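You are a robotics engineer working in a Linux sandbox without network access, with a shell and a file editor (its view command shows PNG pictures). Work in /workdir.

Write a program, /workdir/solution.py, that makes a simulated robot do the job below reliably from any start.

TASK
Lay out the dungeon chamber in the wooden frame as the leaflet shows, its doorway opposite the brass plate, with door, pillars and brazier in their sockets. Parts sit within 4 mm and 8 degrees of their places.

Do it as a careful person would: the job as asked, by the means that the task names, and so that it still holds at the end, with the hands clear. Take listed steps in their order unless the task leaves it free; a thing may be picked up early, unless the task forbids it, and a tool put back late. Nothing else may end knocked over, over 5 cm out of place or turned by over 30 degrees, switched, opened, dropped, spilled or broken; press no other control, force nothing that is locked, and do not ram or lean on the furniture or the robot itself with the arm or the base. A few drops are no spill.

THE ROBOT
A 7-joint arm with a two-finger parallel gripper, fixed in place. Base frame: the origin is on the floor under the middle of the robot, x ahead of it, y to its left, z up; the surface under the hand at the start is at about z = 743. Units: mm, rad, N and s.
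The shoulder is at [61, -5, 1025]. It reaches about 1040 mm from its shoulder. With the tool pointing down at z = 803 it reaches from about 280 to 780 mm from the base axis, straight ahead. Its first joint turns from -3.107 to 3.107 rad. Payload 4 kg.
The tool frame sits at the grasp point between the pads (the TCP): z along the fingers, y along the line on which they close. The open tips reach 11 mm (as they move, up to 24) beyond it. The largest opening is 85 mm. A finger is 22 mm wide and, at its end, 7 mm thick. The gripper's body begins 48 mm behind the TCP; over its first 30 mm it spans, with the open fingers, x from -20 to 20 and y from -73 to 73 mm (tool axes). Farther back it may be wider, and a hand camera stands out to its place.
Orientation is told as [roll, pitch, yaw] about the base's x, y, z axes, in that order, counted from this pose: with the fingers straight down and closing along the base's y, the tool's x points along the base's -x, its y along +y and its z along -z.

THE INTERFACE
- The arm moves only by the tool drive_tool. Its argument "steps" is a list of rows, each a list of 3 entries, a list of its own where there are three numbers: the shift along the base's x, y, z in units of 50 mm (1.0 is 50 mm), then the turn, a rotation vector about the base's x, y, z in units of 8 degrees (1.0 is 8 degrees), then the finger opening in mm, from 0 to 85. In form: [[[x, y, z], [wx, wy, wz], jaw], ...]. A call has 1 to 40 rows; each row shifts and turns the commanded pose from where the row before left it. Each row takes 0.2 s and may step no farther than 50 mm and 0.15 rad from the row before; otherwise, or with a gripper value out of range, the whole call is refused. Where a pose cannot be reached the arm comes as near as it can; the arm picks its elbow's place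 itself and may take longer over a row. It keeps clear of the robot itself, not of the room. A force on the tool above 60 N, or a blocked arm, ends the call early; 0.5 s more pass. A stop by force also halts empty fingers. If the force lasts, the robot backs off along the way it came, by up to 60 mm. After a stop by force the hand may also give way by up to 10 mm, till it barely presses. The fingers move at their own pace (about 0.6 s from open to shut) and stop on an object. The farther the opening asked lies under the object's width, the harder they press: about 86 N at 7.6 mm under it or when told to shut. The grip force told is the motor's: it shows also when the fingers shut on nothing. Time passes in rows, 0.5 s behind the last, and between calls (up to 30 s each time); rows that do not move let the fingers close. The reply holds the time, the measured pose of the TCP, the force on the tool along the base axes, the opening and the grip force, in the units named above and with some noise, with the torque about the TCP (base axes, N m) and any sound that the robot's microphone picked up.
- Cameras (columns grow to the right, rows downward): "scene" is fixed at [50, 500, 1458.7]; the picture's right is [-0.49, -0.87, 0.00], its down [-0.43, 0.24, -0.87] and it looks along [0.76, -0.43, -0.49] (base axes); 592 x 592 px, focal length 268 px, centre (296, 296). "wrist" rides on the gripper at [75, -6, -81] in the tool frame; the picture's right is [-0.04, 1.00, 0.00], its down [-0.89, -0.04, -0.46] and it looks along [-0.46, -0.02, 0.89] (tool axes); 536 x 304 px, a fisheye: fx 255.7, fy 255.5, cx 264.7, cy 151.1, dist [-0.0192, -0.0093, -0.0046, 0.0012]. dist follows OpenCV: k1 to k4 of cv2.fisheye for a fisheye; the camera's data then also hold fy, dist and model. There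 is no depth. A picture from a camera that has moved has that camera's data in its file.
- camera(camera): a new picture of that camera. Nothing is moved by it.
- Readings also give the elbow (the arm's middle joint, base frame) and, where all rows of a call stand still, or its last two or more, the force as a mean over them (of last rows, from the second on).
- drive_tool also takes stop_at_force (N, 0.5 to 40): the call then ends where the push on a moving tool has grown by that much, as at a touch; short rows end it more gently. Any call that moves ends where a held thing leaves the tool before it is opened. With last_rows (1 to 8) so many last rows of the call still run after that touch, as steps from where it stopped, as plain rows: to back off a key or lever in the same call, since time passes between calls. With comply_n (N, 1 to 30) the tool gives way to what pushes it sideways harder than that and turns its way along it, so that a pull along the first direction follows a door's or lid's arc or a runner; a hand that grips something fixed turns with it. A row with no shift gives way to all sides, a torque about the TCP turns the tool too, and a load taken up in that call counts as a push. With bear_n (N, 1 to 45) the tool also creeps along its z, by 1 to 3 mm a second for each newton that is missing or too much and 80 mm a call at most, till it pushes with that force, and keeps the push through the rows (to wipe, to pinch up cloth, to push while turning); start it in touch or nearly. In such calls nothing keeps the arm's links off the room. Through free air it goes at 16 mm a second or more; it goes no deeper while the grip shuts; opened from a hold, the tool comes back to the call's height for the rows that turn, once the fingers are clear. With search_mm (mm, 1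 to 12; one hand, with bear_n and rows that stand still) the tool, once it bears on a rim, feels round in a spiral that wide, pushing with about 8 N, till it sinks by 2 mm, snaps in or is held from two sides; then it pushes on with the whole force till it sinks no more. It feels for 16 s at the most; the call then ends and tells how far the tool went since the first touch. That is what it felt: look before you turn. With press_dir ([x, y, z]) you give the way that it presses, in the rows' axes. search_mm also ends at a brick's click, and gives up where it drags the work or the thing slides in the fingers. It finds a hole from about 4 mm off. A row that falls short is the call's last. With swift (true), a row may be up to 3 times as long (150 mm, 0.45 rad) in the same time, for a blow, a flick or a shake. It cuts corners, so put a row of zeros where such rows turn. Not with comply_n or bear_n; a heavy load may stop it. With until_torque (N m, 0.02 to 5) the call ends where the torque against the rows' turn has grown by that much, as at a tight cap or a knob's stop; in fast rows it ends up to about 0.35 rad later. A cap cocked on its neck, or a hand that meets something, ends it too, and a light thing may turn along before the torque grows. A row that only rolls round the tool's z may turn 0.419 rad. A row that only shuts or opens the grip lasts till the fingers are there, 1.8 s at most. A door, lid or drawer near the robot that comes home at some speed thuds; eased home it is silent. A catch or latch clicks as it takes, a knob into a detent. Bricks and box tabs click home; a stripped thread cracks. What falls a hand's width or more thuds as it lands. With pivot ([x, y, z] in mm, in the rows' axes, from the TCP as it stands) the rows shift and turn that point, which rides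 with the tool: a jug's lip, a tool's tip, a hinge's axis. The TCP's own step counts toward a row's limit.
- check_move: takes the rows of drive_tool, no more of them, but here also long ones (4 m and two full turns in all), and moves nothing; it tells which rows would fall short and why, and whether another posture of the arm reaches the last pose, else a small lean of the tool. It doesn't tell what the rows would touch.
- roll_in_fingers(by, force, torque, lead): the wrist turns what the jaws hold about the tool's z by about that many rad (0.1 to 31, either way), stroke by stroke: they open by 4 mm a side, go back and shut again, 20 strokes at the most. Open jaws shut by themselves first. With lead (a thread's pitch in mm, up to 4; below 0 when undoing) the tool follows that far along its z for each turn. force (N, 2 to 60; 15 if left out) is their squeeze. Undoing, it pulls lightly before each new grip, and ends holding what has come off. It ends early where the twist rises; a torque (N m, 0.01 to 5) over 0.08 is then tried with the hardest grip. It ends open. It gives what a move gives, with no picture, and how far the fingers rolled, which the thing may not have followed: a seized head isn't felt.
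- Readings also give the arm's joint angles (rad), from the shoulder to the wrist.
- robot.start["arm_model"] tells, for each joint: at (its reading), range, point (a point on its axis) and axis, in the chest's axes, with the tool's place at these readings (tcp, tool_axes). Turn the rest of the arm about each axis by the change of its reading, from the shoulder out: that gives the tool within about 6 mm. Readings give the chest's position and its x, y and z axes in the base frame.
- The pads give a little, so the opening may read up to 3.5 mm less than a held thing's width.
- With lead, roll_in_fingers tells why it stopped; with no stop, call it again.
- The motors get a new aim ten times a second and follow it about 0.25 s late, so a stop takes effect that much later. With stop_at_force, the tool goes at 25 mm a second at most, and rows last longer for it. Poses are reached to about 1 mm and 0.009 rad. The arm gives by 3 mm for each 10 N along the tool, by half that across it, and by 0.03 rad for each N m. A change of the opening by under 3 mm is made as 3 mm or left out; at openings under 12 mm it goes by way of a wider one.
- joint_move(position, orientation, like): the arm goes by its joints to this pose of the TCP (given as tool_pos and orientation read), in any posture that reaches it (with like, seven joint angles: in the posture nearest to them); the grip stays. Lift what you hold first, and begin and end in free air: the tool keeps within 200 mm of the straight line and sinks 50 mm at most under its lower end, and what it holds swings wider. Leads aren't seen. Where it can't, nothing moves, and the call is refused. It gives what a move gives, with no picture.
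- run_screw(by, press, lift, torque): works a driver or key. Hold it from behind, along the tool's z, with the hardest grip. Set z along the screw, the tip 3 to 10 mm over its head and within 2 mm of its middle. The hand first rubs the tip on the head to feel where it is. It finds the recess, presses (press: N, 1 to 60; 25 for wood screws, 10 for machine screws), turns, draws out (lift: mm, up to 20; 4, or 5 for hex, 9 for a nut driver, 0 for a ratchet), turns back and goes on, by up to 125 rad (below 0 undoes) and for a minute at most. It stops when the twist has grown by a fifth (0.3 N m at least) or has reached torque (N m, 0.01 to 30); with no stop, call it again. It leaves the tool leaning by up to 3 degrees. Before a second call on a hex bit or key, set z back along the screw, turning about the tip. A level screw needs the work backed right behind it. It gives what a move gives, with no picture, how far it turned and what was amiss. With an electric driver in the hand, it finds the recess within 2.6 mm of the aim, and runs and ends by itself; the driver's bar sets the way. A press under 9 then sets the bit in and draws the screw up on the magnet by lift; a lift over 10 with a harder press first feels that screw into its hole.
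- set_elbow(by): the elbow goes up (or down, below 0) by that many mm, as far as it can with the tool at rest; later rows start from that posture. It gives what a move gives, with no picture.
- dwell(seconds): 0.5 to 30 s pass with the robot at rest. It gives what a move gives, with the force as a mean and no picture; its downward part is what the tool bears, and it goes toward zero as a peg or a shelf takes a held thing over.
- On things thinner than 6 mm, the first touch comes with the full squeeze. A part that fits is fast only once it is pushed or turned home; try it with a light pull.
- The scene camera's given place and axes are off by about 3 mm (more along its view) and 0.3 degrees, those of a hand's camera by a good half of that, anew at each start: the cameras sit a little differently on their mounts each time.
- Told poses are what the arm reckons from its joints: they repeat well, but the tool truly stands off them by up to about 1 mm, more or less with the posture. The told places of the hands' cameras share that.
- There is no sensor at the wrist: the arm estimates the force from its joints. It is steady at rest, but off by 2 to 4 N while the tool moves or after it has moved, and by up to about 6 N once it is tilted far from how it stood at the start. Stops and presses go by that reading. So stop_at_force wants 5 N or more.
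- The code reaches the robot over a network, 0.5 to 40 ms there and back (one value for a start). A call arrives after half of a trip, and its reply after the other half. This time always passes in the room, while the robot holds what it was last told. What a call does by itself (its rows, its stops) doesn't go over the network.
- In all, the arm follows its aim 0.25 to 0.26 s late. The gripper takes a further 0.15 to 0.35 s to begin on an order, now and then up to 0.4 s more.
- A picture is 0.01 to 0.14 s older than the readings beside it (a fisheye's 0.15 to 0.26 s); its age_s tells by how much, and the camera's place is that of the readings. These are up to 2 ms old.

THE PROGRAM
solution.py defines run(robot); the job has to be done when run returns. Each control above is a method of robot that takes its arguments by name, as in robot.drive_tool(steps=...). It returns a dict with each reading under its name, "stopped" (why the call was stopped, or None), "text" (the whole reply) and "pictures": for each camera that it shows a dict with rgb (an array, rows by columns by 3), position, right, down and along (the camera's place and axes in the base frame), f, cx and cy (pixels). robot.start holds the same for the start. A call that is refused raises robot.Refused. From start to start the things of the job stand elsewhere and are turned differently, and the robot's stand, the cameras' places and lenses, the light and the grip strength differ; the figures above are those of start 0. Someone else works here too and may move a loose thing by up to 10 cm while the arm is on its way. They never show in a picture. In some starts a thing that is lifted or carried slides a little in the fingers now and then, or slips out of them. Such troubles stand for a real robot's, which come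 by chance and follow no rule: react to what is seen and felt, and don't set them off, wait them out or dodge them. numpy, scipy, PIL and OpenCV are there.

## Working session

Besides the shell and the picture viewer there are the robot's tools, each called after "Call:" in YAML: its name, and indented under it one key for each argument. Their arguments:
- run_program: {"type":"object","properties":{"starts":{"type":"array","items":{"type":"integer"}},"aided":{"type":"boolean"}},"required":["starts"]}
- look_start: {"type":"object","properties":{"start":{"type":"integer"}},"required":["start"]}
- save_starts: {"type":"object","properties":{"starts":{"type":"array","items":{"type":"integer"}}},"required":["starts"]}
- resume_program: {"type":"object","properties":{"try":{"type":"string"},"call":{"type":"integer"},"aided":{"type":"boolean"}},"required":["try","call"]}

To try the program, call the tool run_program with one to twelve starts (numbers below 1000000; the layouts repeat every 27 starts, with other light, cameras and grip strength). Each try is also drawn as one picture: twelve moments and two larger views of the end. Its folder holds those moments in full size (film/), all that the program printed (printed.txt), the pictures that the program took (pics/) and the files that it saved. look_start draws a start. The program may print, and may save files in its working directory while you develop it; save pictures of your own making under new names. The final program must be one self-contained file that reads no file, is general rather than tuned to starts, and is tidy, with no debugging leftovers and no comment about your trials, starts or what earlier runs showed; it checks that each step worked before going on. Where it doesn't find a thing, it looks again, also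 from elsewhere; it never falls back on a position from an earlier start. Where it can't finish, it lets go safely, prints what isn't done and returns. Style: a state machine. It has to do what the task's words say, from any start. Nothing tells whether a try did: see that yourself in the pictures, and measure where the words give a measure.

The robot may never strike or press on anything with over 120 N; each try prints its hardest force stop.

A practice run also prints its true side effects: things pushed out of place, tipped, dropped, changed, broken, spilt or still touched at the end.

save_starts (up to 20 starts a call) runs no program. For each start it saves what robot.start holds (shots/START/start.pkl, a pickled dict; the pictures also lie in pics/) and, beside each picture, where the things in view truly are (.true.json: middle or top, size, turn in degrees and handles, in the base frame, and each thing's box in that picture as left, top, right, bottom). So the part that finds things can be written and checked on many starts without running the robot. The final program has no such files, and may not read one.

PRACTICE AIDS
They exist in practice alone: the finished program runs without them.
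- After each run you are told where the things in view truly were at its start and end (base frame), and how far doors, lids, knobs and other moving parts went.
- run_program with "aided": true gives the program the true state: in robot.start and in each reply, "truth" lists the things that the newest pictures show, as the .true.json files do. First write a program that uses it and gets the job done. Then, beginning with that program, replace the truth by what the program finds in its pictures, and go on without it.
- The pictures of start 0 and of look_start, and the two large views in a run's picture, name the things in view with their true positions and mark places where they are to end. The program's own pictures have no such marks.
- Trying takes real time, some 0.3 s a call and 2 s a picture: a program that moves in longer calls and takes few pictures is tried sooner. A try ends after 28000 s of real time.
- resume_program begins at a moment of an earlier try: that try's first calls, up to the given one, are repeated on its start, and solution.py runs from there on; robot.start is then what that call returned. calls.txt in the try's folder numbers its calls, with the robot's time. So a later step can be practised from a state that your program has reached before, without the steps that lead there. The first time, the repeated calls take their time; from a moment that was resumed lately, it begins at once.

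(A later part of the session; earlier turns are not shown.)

```bash
cd /workdir && ls && wc -l src/* && cat mk.sh && cat src/h_job.py
```

```text
ba.pkl
ba.py
bak
calib0.py
col.pkl
colstat.py
det.py
dev.py
devtail.py
dims.json
dims.py
e1.py
ed.py
endchk.py
extra.py
extra189.py
extra197.py
fing.py
fr.py
held.pkl
jq.py
leaf.py
leaf2.py
mk.sh
mkres.py
mont.py
mot.py
ms.sh
pics
replay.py
runs
shots
solution.py
sp.py
src
start0
stats.py
t1.py
t10.py
t11.py
t12.py
t13.py
t14.py
t15.py
t16.py
t17.py
t18.py
t19.py
t2.py
t20.py
t21.py
t22.py
t23.py
t24.py
t25.py
t26.py
t27.py
t28.py
t3.py
t4.py
t5.py
t6.py
t7.py
t8.py
t9.py
t_ins.py
tab.py
tomo.py
tr.sh
ts.sh
util.py
  237 src/a_geometry.py
  126 src/b_shapes.py
  253 src/c_vision.py
  186 src/d_search.py
  155 src/e_arm.py
  177 src/f_grasps.py
  280 src/g_scene.py
  493 src/h_job.py
 1907 total
#!/bin/sh
cd /workdir; if [ "$1" = final ]; then cat src/*.py > solution.py; else cat src/*.py devtail.py $1 > solution.py; fi; python3 -B -c 'import solution' && echo built


# ---------------------------------------------------------------- the job

SURVEY = [(560, -280, 0.1), (560, 60, 0.1), (560, 400, 0.1),
          (670, 450, 0.42), (690, 200, 0.42), (690, -80, 0.42), (670, -330, 0.42)]
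TRAVEL_HEIGHT, HEADROOM, AIM_HEIGHT = 92.0, 18.0, 18.0
SQUEEZE, FINGER_ROOM = 7.0, 19.0
SUNK_IN_FRAME, SUNK_IN_SOCKET = 4.2, 2.3
CATCH = 0.9
MOST_MISSES, MOST_SWING = 7, 0.25
MOST_TRIES = {"survey": 3, "search": 20, "search_table": 6, "search_frame": 6, "approach": 30, "carry": 30, "aim": 60,
              "inspect": 15, "pull_frame": 4}


def next_try(misses):
    """How far beside the aim a part is most likely to drop in, given the offsets at which it did not."""
    offsets = lattice((-4, -4), (4, 4), 0.4, 0)
    odds = np.exp(-(norm(offsets) / 1.3) ** 2) + 0.03 * np.exp(-(norm(offsets) / 3) ** 2)
    for miss in misses:
        odds[np.abs(offsets - miss)[:, :2].max(1) < CATCH] *= 0.05
    return offsets[((np.abs(offsets[:, None] - offsets).max(2) < CATCH) @ odds).argmax()]


class Job:
    """A state machine: each state is a method that does one thing, checks it, and returns the next state."""

    def __init__(self, robot):
        self.robot = robot
        self.arm = Arm(robot)
        self.scene = Scene(self.arm)
        self.tries, self.misses, self.blocked_spots, self.failed_holds = Counter(), [], [], []
        self.views, self.close_views, self.rough_frame = [], [], None
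        self.to_clear = []  # parts that must go to a free spot before the steps go on, the last of them first
        self.mishap = None  # a part that fell or jammed, and so may have shifted what was seated
        self.name = self.grasp = self.seat = self.stopover = self.last_seen = self.previous = None

    def run(self):
        state = self.straighten
        while state:
            self.tries[self.name, state] += 1
            if self.tries[self.name, state] > MOST_TRIES.get(state.__name__, np.inf):
                state = self.give_up
            try:
                state, self.previous = state(), state
            except self.robot.Refused as refusal:
                print("A move was refused:", refusal)
                state = None if state == self.give_up else self.give_up

    # Helpers of the states.

    @property
    def part(self):
        return self.scene.things[self.name]

    @property
    def frame(self):
        return self.scene.things["frame"]

    def raised(self, pose):
        """The pose, lifted so that the hand and its load, however that may swing, pass over all on the table."""
        level = self.scene.table + TRAVEL_HEIGHT * self.scene.scale
        if self.last_seen:
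            level = max(level, highest(self.last_seen) + HEADROOM)
        load = [way for part in self.scene.load(pose) for way in [part] + swings(part, pose)]
        return pose.shifted(UP * max(0, level - lowest(hand(pose, self.arm.jaw) + load)))

    def rise(self):
        goal = self.raised(self.arm.pose)
        return norm(goal.p - self.arm.pose.p) < 3 or self.arm.move(goal, pace=20)

    def travel(self, goal):
        if not self.rise():
            return False
        way = self.arm.line(self.arm.eased(self.raised(goal)))
        return self.arm.follow([self.raised(self.arm.eased(pose)) for pose in way])

    def look_from(self, poses):
        views = []
        for pose in poses:
            self.travel(pose)
            if self.scene.held and not self.holds():
                break
            views.append(self.scene.look())
        return views

    def look_round(self, point, distance, twist=0.0):
        twists = np.copysign(1, self.arm.joints[6]) * (twist + np.array([2.1, 0, -2.1]))
        headings = self.arm.bearing(Pose(CAMERA_OUTWARD, point)) + twists
        return self.look_from([self.scene.viewpoint(point, heading, distance) for heading in headings])

    def look_everywhere(self, shift):
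        self.arm.set_jaw(85)
        poses = []
        for x, y, lean in SURVEY:
            R = hand_axes(np.arctan2(y, x), lean)
            poses.append(Pose(R, [x, y + shift, self.scene.table + 330] - R @ self.scene.camera.p))
        return self.look_from(poses)

    def enough_after(self, state):
        """A faint match will do only where that state has repeatedly led to no better one."""
        return SEEN if self.tries[self.name, state] < 2 else GLIMPSED

    def sees_frame(self, views, reach):
        return self.scene.track_frame(views, reach, self.enough_after(self.search_frame))

    def holds(self):
        return self.arm.width > self.arm.jaw + 2

    def destination(self):
        return self.stopover or self.scene.seats(self.name)[self.seat]

    def above(self, height, aside=STILL):
        """The hand's pose that holds the part so high over its destination, and so far aside in the frame's axes."""
        return (self.destination() @ self.scene.held.pose.inverse()).shifted(height * UP + self.frame.pose.R @ aside)

    def way_in(self):
        """How far beside its destination the part is lowered. Seated parts of later steps leave no room for that."""
        later = set(list(STEPS)[list(STEPS).index(self.name):])
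        return STILL if self.stopover or later & set(self.scene.seated) else np.array(STEPS[self.name].way_in)

    def offset(self):
        """Where the held part stands from its destination, in the frame's axes."""
        return (self.arm.pose(self.scene.held.pose.p) - self.destination().p) @ self.frame.pose.R

    def height(self):
        return self.offset()[2]

    def sunk_level(self):
        """The height under which the part is in. It is higher where the rim was felt higher, as after a slide."""
        level = SUNK_IN_FRAME if STEPS[self.name].host == "frame" else SUNK_IN_SOCKET
        return max([level] + [miss[2] - 1.5 * level for miss in self.misses])

    def wiggle_in(self):
        """Slides a squat part about on its socket's rim till it sinks, first the way that the rim pushes it."""
        first = 2 * CATCH * unit(self.arm.force * [1, 1, 0])
        places = [STILL] + [turn_z(quarters * np.pi / 2) @ first for quarters in (0, 1, -1, 2)]
        for shift in np.diff(places, axis=0):
            if self.height() >= self.sunk_level():
                self.arm.bear(0.7 * PUSH, shift, 0.06)

    def planner(self, part):
        """A planner that knows some free spots in easy reach, where the part can be put down for a moment."""
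        others = self.scene.others(self.name)
        spots = lattice((440, -280), (700, 400), 20, self.scene.table)
        room = np.min([thing.distance(spots + 5 * UP) for thing in others], 0) - part.radius
        merit = np.minimum(room, 55) - 0.03 * norm(spots - part.pose.p) - 0.2 * (norm(spots[:, :2]) - 640).clip(0)
        chosen = []
        for spot in spots[np.argsort(-merit)]:
            if len(chosen) < 4 and all(norm(spot - other) > 100 for other in chosen + self.blocked_spots):
                chosen.append(spot)
        seats = [] if self.name in self.to_clear else self.scene.seats(self.name)
        return Planner(self.arm, self.scene.table, others, seats, chosen, self.failed_holds)

    def way_into_reach(self):
        """The frame's shortest shift, onto free table if there is any, that lets the upright hand reach the doorway."""
        loose = self.scene.others("frame", *self.scene.seated)
        over_door = Pose(CAMERA_OUTWARD, self.frame.to_room((0, 66, 110)))
        shifts = [s for s in lattice((-180, -96), (0, 96), 12, 0) if self.arm.reaches(over_door.shifted(s))]
        room = [min(15, clearance([self.frame.at(self.frame.pose.shifted(s))], loose)) for s in shifts]
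        return shifts[np.argmin(norm(np.array(shifts)) - 2 * np.array(room))] if shifts else STILL

    def parking(self):
        """A pose on the table for the held part: level, or as nearly so as the hand can lean."""
        part, planned = self.scene.held.at(self.destination()), self.grasp.hold
        swing = turn_vector((planned @ self.scene.held.pose).R)
        for hold in (planned.turned(-share * swing, planned.p) for share in (1, 0.7, 0.4, 0)):
            if level := self.planner(part).parking(part, self.grasp._replace(hold=hold)):
                return lowered(part.at(level @ hold @ self.scene.held.pose), lowest([part.at(level)])).pose
        return self.stopover

    # States that get to know the table.

    def straighten(self):
        """Brings the arm into the posture that all plans count on, in free air near the base."""
        for x, height in ((480, 260), (420, 330), (360, 420)):
            if self.arm.is_twisted():
                self.travel(Pose(hand_axes(0, 0.1), [x, 0, self.scene.table + height]))
                self.arm.untwist()
        return self.plan if self.name else self.survey

    def survey(self):
        self.views = self.look_everywhere(30 * (self.tries[None, self.survey] - 1))
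        return self.find_frame

    def find_frame(self):
        rough = spot_frame(self.views, self.scene.table + FRAME_BOARD, (0.95, 1.03))
        if rough is None:
            return self.survey
        self.close_views = self.look_round(rough.pose.p, 240)
        score, self.rough_frame, _ = measure_frame(rough, self.close_views + views_of(rough.middle, self.views, 3), 18)
        return self.feel_mat if score >= SEEN else self.survey

    def feel_mat(self):
        frame = self.rough_frame
        touching = Pose(hand_axes(wrap(2 * frame.pose.yaw + np.pi) / 2), frame.pose.p + tip_reach(0) * UP)
        self.travel(touching)
        self.close_views.append(self.scene.look())
        self.arm.set_jaw(0)
        self.arm.descend(self.arm.line(touching.shifted(-35 * UP)), pace=3)
        if not self.arm.stopped:
            return self.survey
        frame.pose.p[2] = self.arm.pose.p[2] - tip_reach(0)
        self.arm.move(self.arm.pose.shifted(10 * UP))
        self.close_views.append(self.scene.look())
        score, frame, mount = measure_frame(frame, self.close_views + views_of(frame.middle, self.views, 3), 0)
        frame = with_plate_in_front(frame, self.close_views, []) if score >= SEEN else None
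        if frame is None:
            return self.survey
        self.scene.adopt_frame(frame, mount, self.close_views, self.views)
        return self.find_parts

    def find_parts(self):
        views = self.look_from([Pose(hand_axes(0, 0.75), [700, 0, self.scene.table + 330])])
        views.append(View(self.robot.start["pictures"]["scene"]))
        if leaflet := find_leaflet(views, self.frame, self.scene.table):
            self.scene.things["leaflet"] = leaflet
        views = self.views + self.close_views[:3]
        for name in sorted(STEPS, key=lambda name: STEPS[name].kind == "pillar"):
            self.scene.find(name, views, TABLE_AREA, GLIMPSED)
        self.scene.tell_tiles_apart(views)
        return self.next_step

    # States that look for what is not where it was.

    def search(self):
        self.rise()
        self.arm.jaw = 85.0
        point = np.r_[self.last_seen.middle[:2], self.scene.table]
        self.views = self.look_round(point, 230, 0.3 * (self.tries[self.name, self.search] % 3 - 1))
        enough = GLIMPSED if self.previous == self.search_table else SEEN
        found = self.scene.find(self.name, self.views, square(point, 150), enough, fallen=True)
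        self.scene.track_neighbours(self.name, self.views, point)
        if self.name == self.mishap and norm(point - self.frame.middle) < self.frame.radius:
            self.scene.track_frame(self.views, 30, SEEN)
            for name in list(self.scene.seated):
                self.scene.track_seated(name, self.views, SEEN)
        return self.plan if found else self.search_table

    def search_table(self):
        views = self.views + self.look_everywhere(30 * (self.tries[self.name, self.search_table] - 2))
        if not self.scene.find(self.name, views, TABLE_AREA, GLIMPSED, fallen=True):
            return self.search_table
        self.last_seen = self.part
        return self.search

    def search_frame(self):
        views = self.look_round(self.frame.pose.p, 300 + 20 * self.tries[self.name, self.search_frame])
        if self.scene.held and not self.holds():
            return self.lost
        if not self.sees_frame(views, 135):
            return self.search_frame
        if self.scene.held:
            return self.carry
        return self.search if self.name else self.inspect

    def lost(self):
        part, = self.scene.load(self.arm.pose)
        self.last_seen, self.scene.held, self.mishap = lowered(part, self.scene.table), None, self.name
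        self.rise()
        return self.search

    # States that fetch a part.

    def next_step(self):
        self.name = next((name for name in self.to_clear[::-1] + list(STEPS) if name not in self.scene.seated), None)
        self.views, self.failed_holds = [], []
        if self.name is None:
            return self.inspect
        return self.plan if self.name in self.scene.things else self.search_table

    def plan(self):
        if self.name not in self.to_clear:
            if self.scene.accept(self.name):
                return self.next_step
            if self.name == self.mishap:
                if clearance([self.part], [self.scene.things[name] for name in self.scene.seated]) > 3:
                    return self.inspect
                self.to_clear.append(self.name)
            elif in_the_way := self.scene.lying_in_seat_of(self.name):
                self.to_clear += in_the_way
                return self.next_step
        if self.arm.is_twisted() and self.previous != self.straighten:
            return self.straighten
        planner = self.planner(self.part)
        self.stopover, self.last_seen, self.misses, self.blocked_spots = None, self.part, [], []
        if choice := planner.direct(self.part):
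            self.grasp, self.seat = choice
        elif not planner.serves_seat(self.part) and self.way_into_reach().any():
            return self.pull_frame
        elif choice := planner.stopover(self.part):
            self.grasp, self.stopover = choice
        else:
            return self.make_room
        return self.approach

    def make_room(self):
        """No grasp fits. If a second look has not helped, a neighbour that bears nothing is cleared away first."""
        staying = [STEPS[name].host for name in self.scene.seated] + self.to_clear + [self.name]
        near = [name for name in STEPS if name in self.scene.things and name not in staying
                and clearance([self.part], [self.scene.things[name]]) < FINGER_ROOM]
        if not near or self.tries[self.name, self.make_room] == 1:
            self.failed_holds, self.to_clear = [], []
            return self.search
        self.to_clear += [name for name in (self.name, near[-1]) if name not in self.to_clear]
        self.scene.seated = [name for name in self.scene.seated if name not in self.to_clear]
        return self.next_step

    def pull_frame(self):
        """The seat is out of reach: the frame is drawn nearer by its rim or, once the floor is laid, by the dais."""
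        name = "dais tile" if "stair tile" in self.scene.seated else "frame"
        handle, frame, shift = self.scene.things[name], self.frame, self.way_into_reach()
        choice = Planner(self.arm, self.scene.table, self.scene.others(name), [handle.pose], [], []).direct(handle)
        if not choice:
            return self.search_frame
        grasp, goal = choice[0], handle.pose @ choice[0].hold
        self.rise()
        self.arm.jaw = grasp.opening
        self.travel(goal.shifted(-40 * goal.R[:, 2]))
        if not self.sees_frame([self.scene.look()], 15) or corner_shift(frame, self.frame.pose) > 5:
            return self.search_frame
        if self.arm.descend([goal.shifted(-40 * goal.R[:, 2]), goal.shifted(2 * UP)]):
            self.arm.move(goal.shifted(-10 * UP), pace=2, stop_at_force=TOUCH)
            self.arm.move(self.arm.pose.shifted(1.2 * UP))
            self.arm.set_jaw(grasp.width - 4)
            if self.holds():
                self.arm.move(self.arm.pose.shifted(shift + 4 * unit(shift)), pace=5, stop_at_force=3 * PUSH)
            self.arm.set_jaw(grasp.opening)
        self.arm.back_off()
        return self.search_frame

    def approach(self):
        planned = self.part
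        goal = planned.pose @ self.grasp.hold
        self.rise()
        self.arm.jaw = self.grasp.opening
        if not self.travel(goal.shifted(-40 * goal.R[:, 2])):
            return self.blocked
        if not self.scene.find(self.name, [self.scene.look()], square(planned.middle, 125), GLIMPSED):
            return self.search
        return self.take if apart(planned, self.part.pose) < 5 else self.plan

    def take(self):
        planned = self.part
        goal = planned.pose @ self.grasp.hold
        if not self.arm.descend([goal.shifted(-40 * goal.R[:, 2]), goal]):
            return self.blocked
        seen = self.scene.track(self.name, [self.scene.look()], SLIDES, self.enough_after(self.blocked))
        if not seen or apart(planned, self.part.pose) > 4:
            return self.blocked
        off = (self.arm.pose.inverse() @ self.part.pose)(self.grasp.hold.p)
        self.arm.set_jaw(self.grasp.width - SQUEEZE)
        if not self.holds() or self.arm.width > self.grasp.width + 3:
            self.failed_holds.append(goal)
            return self.let_go
        self.scene.held = self.scene.things.pop(self.name).at(self.grasp.hold.inverse().shifted(off * [1, 0, 1]))
        self.to_clear = [name for name in self.to_clear if name != self.name]
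        return self.carry

    def blocked(self):
        """The hand did not get to the part, or did not see it there: it looks again, and will come another way."""
        self.failed_holds.append(self.part.pose @ self.grasp.hold)
        self.arm.back_off()
        return self.search

    def carry(self):
        goal = self.above(0)
        if not self.stopover and (goal.inverse() @ self.arm.eased(goal)).tilt > 0.02:
            return self.put_aside
        arrived = self.travel(goal)
        if not self.holds():
            return self.lost
        if not arrived:
            return self.put_aside if self.previous == self.carry else self.carry
        return self.aim

    # States that put it in place.

    def aim(self):
        views = [self.scene.look()]
        if (self.scene.held.pose @ self.grasp.hold).tilt > MOST_SWING:
            return self.put_aside
        if not self.stopover:
            expected = self.destination()
            if not self.sees_frame(views, 15):
                return self.search_frame
            if STEPS[self.name].host != "frame":
                self.scene.track(STEPS[self.name].host, views, SITS)
            if norm(self.destination().p - expected.p) > 5:
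                return self.carry
        if self.height() < AIM_HEIGHT + 8:
            return self.lower
        self.arm.descend([self.above(height, self.way_in()) for height in (self.height(), AIM_HEIGHT)])
        if not self.holds():
            return self.lost
        return self.put_aside if self.arm.stopped else self.aim

    def lower(self):
        aside = self.way_in() + next_try([miss for miss in self.misses if miss[2] > self.sunk_level()])
        if self.arm.descend([self.above(max(self.height() - 7, 8), aside)]):
            self.arm.move(self.above(-20, aside), pace=2, stop_at_force=TOUCH)
        if not self.holds():
            return self.lost
        if not self.arm.stopped or self.height() > 12:
            return self.put_aside
        return self.let_go if self.stopover else self.press

    def press(self):
        touch = self.offset() - self.way_in()
        self.arm.bear(PUSH)
        if self.scene.held.kind == "brazier":
            self.wiggle_in()
        sunk = self.height() < self.sunk_level()
        self.arm.move(self.arm.pose.shifted((0 if sunk else 14) * UP), pace=6)
        if not self.holds():
            return self.lost
        if sunk:
            return self.close_up if self.way_in().any() else self.let_go
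        self.misses.append(touch)
        return self.lower if len(self.misses) < MOST_MISSES else self.put_aside

    def close_up(self):
        self.arm.follow([self.arm.pose.shifted(2 * UP), self.above(2)], pace=2, stop_at_force=TOUCH)
        self.arm.move(self.arm.pose.shifted(-12 * UP), pace=2, stop_at_force=PUSH)
        return self.let_go if self.holds() else self.lost

    def put_aside(self):
        """The part does not go down as expected: it is set on the table, to be seen and taken anew."""
        if self.blocked_spots and self.arm.stopped:  # it touches down early on every spot, so it hangs low
            return self.let_go
        self.rise()
        if not self.holds():
            return self.lost
        if self.stopover:
            self.blocked_spots.append(self.stopover.p)
        self.stopover, self.misses, self.mishap = self.parking(), [], self.name
        self.grasp = self.grasp._replace(hold=self.scene.held.pose.inverse())
        return self.carry

    def let_go(self):
        if self.scene.held:
            there = self.destination().shifted(self.frame.pose.R @ (self.offset() * [1, 1, 0]))
            self.scene.things[self.name], self.scene.held = self.scene.held.at(there), None
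        self.last_seen = self.part
        self.arm.set_jaw(self.grasp.opening)
        self.arm.back_off()
        return self.check

    def check(self):
        views = [self.scene.look()]
        if not (self.stopover or self.sees_frame(views, 15)):
            return self.search_frame
        if not self.scene.track(self.name, views, SLIDES if self.stopover else ROCKS):
            return self.search
        return self.next_step if self.stopover or self.scene.accept(self.name) else self.search

    def inspect(self):
        """Looks over all that is seated: after a mishap, and at the end."""
        self.rise()
        self.arm.jaw = 85.0
        views = self.look_round(self.frame.pose.p, 250)
        if not self.sees_frame(views, 135):
            return self.search_frame
        names = [name for name in STEPS if name in self.scene.seated]
        for name in names:
            if not self.scene.track_seated(name, views, GLIMPSED):
                self.scene.seated.remove(name)
        if astray := [name for name in names if name not in self.scene.seated]:
            self.name = astray[0]
            self.last_seen = self.part
            return self.search
        self.mishap = None
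        return self.next_step if self.name else self.finish

    # Last states.

    def finish(self):
        self.travel(self.arm.pose.shifted(80 * UP))
        print("The chamber is laid out.")

    def give_up(self):
        missing = [name for name in STEPS if name not in self.scene.seated]
        print("Not done:", ", ".join(missing) or "the last check of the chamber")
        if self.scene.held and self.holds():
            self.stopover = self.parking()
            self.travel(self.above(0))
            self.arm.move(self.above(-20), stop_at_force=TOUCH)
            self.let_go()
        self.travel(self.arm.pose.shifted(80 * UP))


def run(robot):
    Job(robot).run()
```

```bash
cd /workdir && cat src/g_scene.py && cat mkres.py && cat devtail.py
```

```text
# ---------------------------------------------------------------- the leaflet's steps

# seat: the part's place in its host's axes. Tiles go close to the rim, which leaves room for the next ones.
# way_in: how far beside its seat the part is lowered.
Step = namedtuple("Step", "kind host seat way_in")
STEPS = {
    "red banner tile": Step("red", "frame", (-75.8, 25.8, 0), (2.5, -2.5, 0)),
    "blue banner tile": Step("blue", "frame", (75.8, 25.8, 0), (-2.5, -2.5, 0)),
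    "doorway tile": Step("doorway", "frame", (0, 50.8, 0), (0, -2.5, 0)),
    "dais tile": Step("dais", "frame", (0, 1.1, 0), (0, -2.5, 0)),
    "well tile": Step("well", "frame", (-50.8, -49.9, 0), (2.5, 0, 0)),
    "stair tile": Step("stair", "frame", (49.9, -49.9, 0), (0, 0, 0)),
    "door": Step("door", "doorway tile", (0, 14, SOCKET_FLOOR), (0, 0, 0)),
    "left pillar": Step("pillar", "red banner tile", (12.5, -12.5, SOCKET_FLOOR), (0, 0, 0)),
    "right pillar": Step("pillar", "blue banner tile", (-12.5, -12.5, SOCKET_FLOOR), (0, 0, 0)),
    "brazier": Step("brazier", "dais tile", (0, 0, DAIS_SOCKET_FLOOR), (0, 0, 0))}


# ---------------------------------------------------------------- what is known of the table

TABLE_GUESS = 743.0
TABLE_AREA = np.array([330, -520]), np.array([900, 640])

# Levels of agreement.
GLIMPSED, SEEN, WELL_SEEN = 0.32, 0.45, 0.6

# How freely a thing may shift and turn in a fit.
SLIDES = [10, 10, 0.5, 0.003, 0.003, 0.3]
SITS = [1.5, 1.5, 0.2, 0.002, 0.002, 0.02]
ROCKS = [6, 6, 2, 0.15, 0.15, 0.02]
TUMBLES = [6, 6, 2, 0.15, 0.15, 0.2]
IN_FINGERS = [2, 0.3, 0.6, 0.01, 0.08, 0.008]
ROLLS_IN_FINGERS = [2, 0.3, 0.6, 0.01, 0.08, 0.06]
HANGS_IN_FINGERS = [4, 0.3, 4, 0.01, 0.08, 0.008]


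def corner_shift(thing, pose):
    return norm(thing.at(pose).to_room(thing.shape.corners) - thing.to_room(thing.shape.corners)).max()


def likest(thing, pose):
    """Of the poses that look the same as the given one, that nearest to the thing's own."""
    return min(look_alikes(thing.kind, pose), key=lambda alike: corner_shift(thing, alike))


def apart(thing, pose):
    """How far (mm) the thing's corners would have to move for it to look as in that pose."""
    return corner_shift(thing, likest(thing, pose))


def swings(part, tool):
    """How a part that is held off its middle may hang once it has swung down about the pads."""
    pads, axis = tool([0, 0, 14]), tool.R[:, 1]
    lever = part.middle - pads
    plumb = np.arctan2(np.cross(lever, -UP) @ axis, -lever[2])
    angles = np.arange(0.3, abs(plumb) + 0.2, 0.1) if abs(np.cross(lever, UP) @ axis) > 15 else []
    return [part.at(part.pose.turned(np.sign(plumb) * rad * axis, pads).shifted(-mm * UP))
            for rad in angles for mm in (0, 5, 10, 15)]


def refit_in_hand(part, view, tool):
    """The agreement and the fit of a held part, after trying each way in which it may have slid in the fingers."""
    hanging_score, hanging = best_fit(swings(part, tool), [view], [], HANGS_IN_FINGERS, tool)
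    freedom = IN_FINGERS
    slides = [(lambda pose, mm: pose.shifted(-mm * UP), (3, 6, 9, 12, 16)),
              (lambda pose, rad: pose.turned(rad * tool.R[:, 1], tool.p), (0.1, -0.1, 0.2, -0.2))]
    if part.kind not in ("brazier", "pillar"):
        slides.append((lambda pose, mm: pose.shifted(mm * tool.R[:, 0]), (4, -4)))
    if part.kind in ("brazier", "well"):
        freedom = ROLLS_IN_FINGERS
        slides.append((lambda pose, rad: pose.turned(rad * pose.R[:, 2], tool.p), (0.12, -0.12, 0.3, -0.3, 0.6, -0.6)))
    for _ in range(2):
        before = part
        for slide, amounts in slides:
            guesses = [part.at(slide(part.pose, amount)) for amount in (0,) + amounts]
            score, part = best_fit(guesses, [view], [], freedom, tool)
        if apart(before, part.pose) < 2:
            break
    return (hanging_score, hanging) if score < WELL_SEEN and hanging_score > max(SEEN, score + 0.1) else (score, part)


class Scene:
    """The things as they were last seen, by name. What is lost or in the hand has no entry."""

    def __init__(self, arm):
        self.arm = arm
        self.camera = arm.pose.inverse() @ View(arm.robot.start["pictures"]["wrist"]).told
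        self.mount, self.cast = Pose(), None
        self.table, self.scale = TABLE_GUESS, 1.0
        self.things, self.seated = {}, []
        self.held = None

    def model(self, name):
        kind = STEPS[name].kind
        return Thing(kind, SHAPES[kind], Pose(), self.scale)

    def others(self, *names):
        return [thing for name, thing in self.things.items() if name not in names]

    def loose(self, but):
        return [name for name in STEPS if name in self.things and name not in self.seated + [but]]

    def load(self, pose):
        """What the hand holds, as it would stand with the hand at this pose."""
        return [self.held.at(pose @ self.held.pose)] if self.held else []

    def shows_held(self):
        """Whether the camera sees enough of the held part to fit it. A door's edge or a pillar's end is too little."""
        end_on = abs(unit(self.camera.p) @ self.held.pose.R[:, 2]) > 0.9
        return not (self.held.kind == "door" or self.held.kind == "pillar" and end_on)

    def look(self):
        """Takes a picture, and sees in it how a held part sits in the fingers."""
        pose = self.arm.pose
        picture = self.arm.robot.camera(camera="wrist")["pictures"]["wrist"]
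        view = View(picture, self.mount, hand(pose, self.arm.width)[:1])
        if self.cast is not None:
            view.cast = self.cast
        if self.held and self.shows_held():
            score, part = refit_in_hand(self.load(pose)[0], view, pose)
            if score >= SEEN:
                self.held = part.at(pose.inverse() @ part.pose)
        view.block(self.load(pose))
        return view

    def viewpoint(self, point, heading, distance):
        """The hand's pose from which the camera sees the point clear of the fingers."""
        R = hand_axes(heading)
        return Pose(R, point - R @ self.camera([0, -0.12 * distance, distance]))

    def adopt_frame(self, frame, mount, close_views, other_views):
        """Takes the table's height, the kit's size, the camera's seat and its white balance from the frame."""
        self.things["frame"], self.mount, self.scale = frame, mount, frame.scale
        self.table = frame.pose.p[2] - FRAME_BOARD * frame.scale
        mat = frame.to_room(lattice((-60, -40), (60, 40), 20, 0))
        colours = [view.colours(view.project(mat))[in_sight(view, mat, [])] for view in close_views]
        grey = np.log(np.median(np.vstack(colours), 0) + 8)
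        self.cast = grey - grey.mean()
        for view in close_views + other_views:
            view.seat(mount)
            view.cast = self.cast

    def seats(self, name):
        """The poses in which the part counts as in place."""
        step = STEPS[name]
        host = self.things[step.host]
        return look_alikes(step.kind, Pose(turn_z(host.pose.yaw), host.to_room(step.seat)))

    def lying_in_seat_of(self, name):
        there = self.things[name].at(self.seats(name)[0])
        return [other for other in self.loose(name) if clearance([there], [self.things[other]]) < 3]

    def accept(self, name):
        """Counts the part as seated if it was last seen in its place; tells whether it was."""
        part, seat = self.things[name], self.seats(name)[0]
        level = part.at(Pose(turn_z(part.pose.yaw), seat.p))
        level.pose.p[:2] += (part.middle - level.middle)[:2]
        if part.pose.tilt * part.radius > 3.5 or abs(part.pose.p[2] - seat.p[2]) > 2.6 or apart(level, seat) > 2.8:
            return False
        self.things[name] = level
        self.seated.append(name)
        return True

    def put(self, name, thing):
        """Notes a thing's new place, and that of whatever sits in it."""
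        for guest in self.seated:
            if STEPS[guest].host == name:
                motion = thing.pose @ self.things[name].pose.inverse()
                self.put(guest, self.things[guest].at(motion @ self.things[guest].pose))
        self.things[name] = thing

    def track(self, name, views, freedom, enough=GLIMPSED):
        """Refits a thing near where it was; tells whether the pictures show it there."""
        score, thing = best_fit([self.things[name]], views, self.others(name), freedom)
        if score >= enough:
            self.put(name, thing)
        return score >= enough

    def track_seated(self, name, views, enough):
        """Refits a seated part, and unseats it if it was pushed away; tells whether the pictures show it."""
        part, others = self.things[name], self.others(name)
        score, seen = best_fit([part], views, others, ROCKS)
        if score < WELL_SEEN:
            turns = yaws(part.pose.yaw - 0.3, part.pose.yaw + 0.35, 13)
            middles = lattice(*square(part.middle, 50), 20, part.middle[2])
            guesses = likeliest(Search(views, [], 1.5).candidates(part, middles, turns, 2), 3)
            score, seen = best_fit([part] + guesses, views, others, ROCKS)
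        if score >= enough:
            self.seated.remove(name)
            self.put(name, seen)
            self.accept(name)
        return score >= enough

    def track_frame(self, views, reach, enough):
        """Refits the frame together with all that sits in it, if need be searching so far round it."""
        frame, loose = self.things["frame"], self.others("frame", *self.seated)
        members = [self.things[name] for name in ["frame"] + self.seated]
        shape = Assembly([(m.shape, Pose(frame.pose.R.T @ m.pose.R, frame.to_own(m.pose.p))) for m in members])
        level = Pose(turn_z(frame.pose.yaw), np.r_[frame.pose.p[:2], self.table + FRAME_BOARD * self.scale])
        expected = Thing("chamber", shape, level, self.scale)
        score, chamber = best_fit([expected], views, loose, SLIDES)
        if score < WELL_SEEN:
            middles = lattice(*square(expected.middle, reach), 30, expected.middle[2])
            turns = yaws(level.yaw - 0.8, level.yaw + 0.8, 40)
            guesses = likeliest(Search(views, loose, 1.5).candidates(expected, middles, turns, 3), 4)
            score, chamber = best_fit([chamber] + guesses, views, loose, SLIDES)
        if score >= enough:
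            self.put("frame", frame.at(chamber.pose))
        return score >= enough

    def track_neighbours(self, name, views, point):
        """Looks for the other loose parts round a point: they may have been pushed or knocked over."""
        for other in self.loose(name):
            middle = self.things[other].middle
            if norm(middle - point) < 160 and views_of(middle, views, 1) and not self.track(other, views, SLIDES):
                self.find(other, views, square(middle, 125), SEEN, fallen=True)

    def find(self, name, views, area, enough, fallen=False):
        """Searches an area for a loose part, first where it was last seen; tells whether it was found."""
        last = [self.things.pop(name)] if name in self.things else []
        others, freedom = self.others(), TUMBLES if fallen else SLIDES
        their_edges = {view: [EdgeMatch(view, thing, self.others(key), 3) for key, thing in self.things.items()]
                       for view in views if fallen}
        best = best_fit(last, views, others, freedom, None, their_edges)
        to_beat = best[0] + (0.02 if len(views) > 1 else 0.15)
        for guesses in self._guesses(self.model(name), views, area, fallen):
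            for guess in guesses:
                score, part = best_fit([guess], views, others, freedom, None, their_edges)
                if score > to_beat and self._rests(part, 3):
                    best, to_beat = (score, part), score
            if best[0] >= WELL_SEEN:
                break
        if best[0] >= enough:
            self.things[name] = best[1].at(likest(last[0], best[1].pose)) if last else best[1]
        return best[0] >= enough

    def tell_tiles_apart(self, views):
        """The slabs are all alike, so one tile can pass for another: shares out their places as suits them best."""
        names = [name for name, step in STEPS.items() if step.host == "frame" and name not in self.seated]
        places = [self.things.pop(name) for name in names if name in self.things]
        scores, fits = np.zeros((len(names), len(places))), {}
        for (i, name), (j, place) in itertools.product(enumerate(names), enumerate(places)):
            guesses = [self.model(name).at(place.pose @ Pose(R)) for R in yaws(0, 2 * np.pi, 4)]
            scores[i, j], fits[i, j] = best_fit(guesses, views, self.others() + places[:j] + places[j + 1:], SLIDES)
        for i, j in zip(*linear_sum_assignment(scores, maximize=True)):
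            self.things[names[i]] = fits[i, j]

    def _rests(self, part, doubt):
        """Whether the part rests on something without being sunk in it."""
        return abs(min(lowest([part]) - self.table, clearance([part], self.others()))) < doubt

    def _guesses(self, part, views, area, fallen):
        """Batches of likely poses: on the table, lying in the frame, and propped up on something."""
        def scan(search, rests, floors, area):
            for rest in rests:
                middle = part.at(Pose(rest.R, rest.p * part.scale)).middle[2]
                symmetry = 1 if rest.tilt else SYMMETRY[part.kind]
                turns = yaws(0, 2 * np.pi / symmetry, 48 // symmetry, rest.R)
                middles = [m for z in floors for m in sorted(lattice(*area, 25, z + middle), key=search.busy)[-130:]]
                guesses = likeliest(search.candidates(part, middles, turns, 2.5), 30)
                for guess in itertools.islice((guess for guess in guesses if self._rests(guess, 6)), 6):
                    yield guess
                    if part.kind == "pillar" and rest.tilt > 1:  # its two ends look much alike
                        yield guess.at(guess.pose.turned(np.pi * guess.pose.R[:, 0], guess.middle))
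                    elif rest.tilt > 2:  # and so do those of a tile's underside
                        yield guess.at(guess.pose @ Pose(turn_z(np.pi)))

        rests = resting_poses(part.kind)
        yield scan(Search(views, self.others()), rests if fallen else rests[:1], [self.table], area)
        if fallen:
            search = Search(views, self.others("frame", *self.seated), 1.5)
            frame = self.things["frame"]
            corners = frame.to_room(frame.shape.corners)[:, :2]
            area = np.maximum(area[0], corners.min(0) - 20), np.minimum(area[1], corners.max(0) + 20)
            yield scan(search, rests, frame.pose.p[2] + np.array([0, PAVING, 25]), area)
            tips = [turn(0.3 * turn_z(k * np.pi / 2) @ X) for k in range(4)]
            propped = [Pose(tip @ rest.R, rest.p) for rest in rests[:2] for tip in tips]
            yield scan(search, propped, frame.pose.p[2] + np.array([4, 16, 28]), area)
"""python3 mkres.py RUN PART 'INJECT-dict'  -> builds solution.py that resumes before PART; prints the call number.
INJECT: {part name: [(where, (dx,dy,dz), rotvec), ...]}; where = 'here'|'seat'|(x,y); each entry is used up by one direct carry"""
import sys,os,pickle,re,base64
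run,part=sys.argv[1:3]; inject=sys.argv[3] if len(sys.argv)>3 else '{}'
code='''
_INJECT = %s
_carry = Job.carry
@functools.wraps(_carry)
def _carry2(s):
    if _INJECT.get(s.name) and not s.stopover:
        where, d, rot = _INJECT[s.name].pop(0)
        pose = s.arm.pose if where == 'here' else s.above(0) if where == 'seat' else Pose(s.arm.pose.R, [*where, s.arm.pose.p[2]])
        pose = s.raised(pose.turned(rot, pose.p)); s.travel(pose.shifted(s.frame.pose.R @ d))
        if d[2] < 0: s.arm.move(s.arm.pose.shifted(d[2] * UP), stop_at_force=TOUCH)
        j = s.arm.jaw; s.arm.set_jaw(j + 22); s.arm.set_jaw(j); _log('INJECTED DROP')
        if not s.holds(): return s.lost
    return _carry(s)
Job.carry = _carry2
''' % inject
if run!='-':
    start,C=pickle.load(open(f'runs/{run}/rec.pkl','rb')); S=pickle.load(open(f'runs/{run}/snaps.pkl','rb'))
    call=[int(re.search(r'call (\d+)',l).group(1)) for l in open(f'runs/{run}/trace.txt') if l.startswith(f'PLAN [{part}]')][int(os.environ.get('NTH',0))]
    s=[s for s in S if s['call']>call][0]; assert C[call-1][0]=='camera'
    st={k:v for k,v in start.items() if k not in('pictures','truth','text')}
    code+='''
import base64
_S, _ST = pickle.loads(base64.b64decode(%r))
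_ainit = Arm.__init__
def _ainit2(s, robot):
    real = robot.start; robot.start = _ST; _ainit(s, robot); robot.start = real
    s._note(robot.dwell(seconds=0.5)); s.aim = s.pose; s.jaw = min(85, s.width)
Arm.__init__ = _ainit2
def survey(s):
    c = s.scene; c.mount = Pose(*_S['mount']); c.cast, c.table, c.scale, c.seated = _S['cast'], _S['table'], _S['scale'], _S['seated']
    c.things = {n: Thing(k, SHAPES[k], Pose(R, p), sc) for n, (k, R, p, sc) in _S['things'].items()}
    return s.next_step
Job.survey = survey
''' % base64.b64encode(pickle.dumps((s,st)))
    print('resume',run,'at call',call)
open('extra.py','w').write(code); os.system('./mk.sh extra.py')


# ======== DEV ONLY
import pickle, time as _time, traceback
np.set_printoptions(precision=1, suppress=True, linewidth=220)
_L = []
def _log(*a):
    _L.append(' '.join(str(x) for x in a))
class _Rec:
    def __init__(s, r):
        s.r = r; s.start = r.start; s.Refused = r.Refused; s.calls = []; s.truth = r.start.get('truth'); s.clock = 0
    def __getattr__(s, n):
        def call(**k):
            x = getattr(s.r, n)(**k); s.calls.append((n, k, x)); s.clock = x.get('clock', s.clock)
            if n == 'camera': s.truth = x.get('truth')
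            if x.get('stopped') and 'as much as was asked' not in str(x['stopped']) or 'out of reach' in x.get('text', ''): _log('   !! stop', len(s.calls), x['stopped'], 'OUT OF REACH' * ('out of reach' in x['text']))
            return x
        return call
_KIND = {'terrain': 'frame', 'arched': 'door', 'stone': 'pillar'}
def _kind(t): w = t['name'].split()[0]; return _KIND.get(w, w)
def _err(rec, th):
    T = [t for t in rec.truth or [] if _kind(t) == th.kind]
    if not T: return ''
    sh = th.shape; mid = th.to_room([0, 0, (sh.high[2] + (-FRAME_BOARD if th.kind == 'frame' else 0)) / 2])
    t = min(T, key=lambda t: norm(mid - t['centre'])); n = SYMMETRY.get(th.kind, 1)
    return 'err %s yaw %.1f tilt %.0f/%s' % (mid - t['centre'], np.degrees(wrap((th.pose.yaw - np.radians(t['yaw'])) * n) / n), np.degrees(th.pose.tilt), t['tilt'])
_agreement = agreement; _q = []
def agreement(*a, **k):
    q = _agreement(*a, **k); _q.append(q or 0); return q
def _wrap(cls, name, after):
    f = getattr(cls, name)
    @functools.wraps(f)
    def g(self, *a, **k):
        ctx = after(self, *a, **k); next(ctx); r = f(self, *a, **k)
        try: ctx.send(r)
        except StopIteration: pass
        return r
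    setattr(cls, name, g)
def _track(s, name, *a, **k):
    b = s.things.get(name); _q.clear(); r = yield; t = s.things.get(name)
    d = '' if b is None or t is None else 'd %s %s' % (s.arm.pose.R.T @ (t.pose.p - b.pose.p), np.degrees(s.arm.pose.R.T @ turn_vector(t.pose.R @ b.pose.R.T)))
    _log('     see', name, r, 'q%.2f' % max(_q + [0]), d, _err(s.arm.robot, t) if t else '')
def _follow(s, poses, *a, **k):
    r = yield
    if 'stop_at_force' in k or not r: _log('     move', k.get('stop_at_force', ''), r, 'stopped' * s.stopped, 'off', s.pose.p - poses[-1].p, 'F', s.force)
def _jaw(s, o):
    yield
    if abs(s.width - o) > .7: _log('     jaw %.1f -> %.1f' % (o, s.width), s.robot.calls[-1][2]['grip_force'])
_wrap(Scene, 'track', _track); _wrap(Scene, 'find', _track); _wrap(Scene, 'track_seated', _track); _wrap(Arm, 'follow', _follow); _wrap(Arm, 'set_jaw', _jaw)
def _state(name):
    def f(s):
        _log('%s [%s] call %d t %.0f cpu %.0f' % (name.upper(), s.name, len(s.robot.calls), s.robot.clock, _time.process_time())); s.count[name] += 1
        yield
        if name == 'plan' and s.grasp and s.name in s.scene.things:
            _log('     cost %.1f width %.1f' % (s.grasp.cost, s.grasp.width), 'hold', s.grasp.hold.p, 'stopover', s.stopover and s.stopover.p, 'q', s.arm.posture(s.part.pose @ s.grasp.hold), 'tilt %.0f' % np.degrees(s.part.pose.tilt))
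        if name == 'find_parts':
            T = s.robot.start.get('truth'); L = s.scene.things.get('leaflet'); _log('     scale %.3f' % s.scene.scale, T and '%.3f' % (T[0]['size'][0] / 232.8 / s.scene.scale), 'mount', s.scene.mount.p, 1000 * turn_vector(s.scene.mount.R), 'leaflet', L and L.middle, L and '%.0f' % np.degrees(L.pose.yaw))
        if name in ('lower', 'press', 'close_up') and s.scene.held: _log('     offset', s.offset(), 'F', s.arm.force, 'misses', *s.misses[-1:])
        if name == 'press' and s.misses and s.height() > 5: s.count['miss'] += 1
    return f
_names = [n for n, f in vars(Job).items() if callable(f)]
for _n in _names[_names.index('straighten'):]: _wrap(Job, _n, _state(_n))
def run(robot):
    for c in ('scene', 'wrist'):
        if c not in robot.start['pictures']: robot.start['pictures'].update(robot.camera(camera=c)['pictures'])
    rec = _Rec(robot); job = Job(rec); job.count = Counter()
    try: job.run()
    except Exception: _log(traceback.format_exc()); print(traceback.format_exc()[-600:])
    finally:
        print({k: v for k, v in job.count.items() if k in ('approach', 'search', 'search_table', 'search_frame', 'lost', 'put_aside', 'miss', 'blocked', 'make_room', 'pull_frame') or k in ('survey', 'inspect', 'straighten') and v > 1}, 'cpu %.0f' % _time.process_time()); open('trace.txt', 'w').write('\n'.join(_L) + '\n')
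        if not getattr(type(robot), 'replay', False): pickle.dump((rec.start, rec.calls), open('rec.pkl', 'wb')); pickle.dump(_snaps, open('snaps.pkl', 'wb'))
    return job
_snaps = []
def _tf(s, *a, **k):
    g = _track(s, 'frame'); next(g); r = yield
    try: g.send(r)
    except StopIteration: pass
_wrap(Scene, 'track_frame', _tf)
def _look(s):
    b = s.held; _q.clear(); v = yield
    if b: _log('     held q%.2f/%.2f' % ((_q + [0])[0], max(_q + [0])), 'd', s.held.pose(b.pose.inverse().p), np.degrees(turn_vector(s.held.pose.R @ b.pose.R.T)), _err(s.arm.robot, s.load(s.arm.pose)[0]))
    _snaps.append(dict(call=len(s.arm.robot.calls), pose=(s.arm.pose.R, s.arm.pose.p), width=s.arm.width, mount=(s.mount.R, s.mount.p), cast=s.cast, table=s.table, scale=s.scale, seated=list(s.seated),
                       things={n: (t.kind, t.pose.R.copy(), t.pose.p.copy(), t.scale) for n, t in s.things.items()}))
_wrap(Scene, 'look', _look)
```

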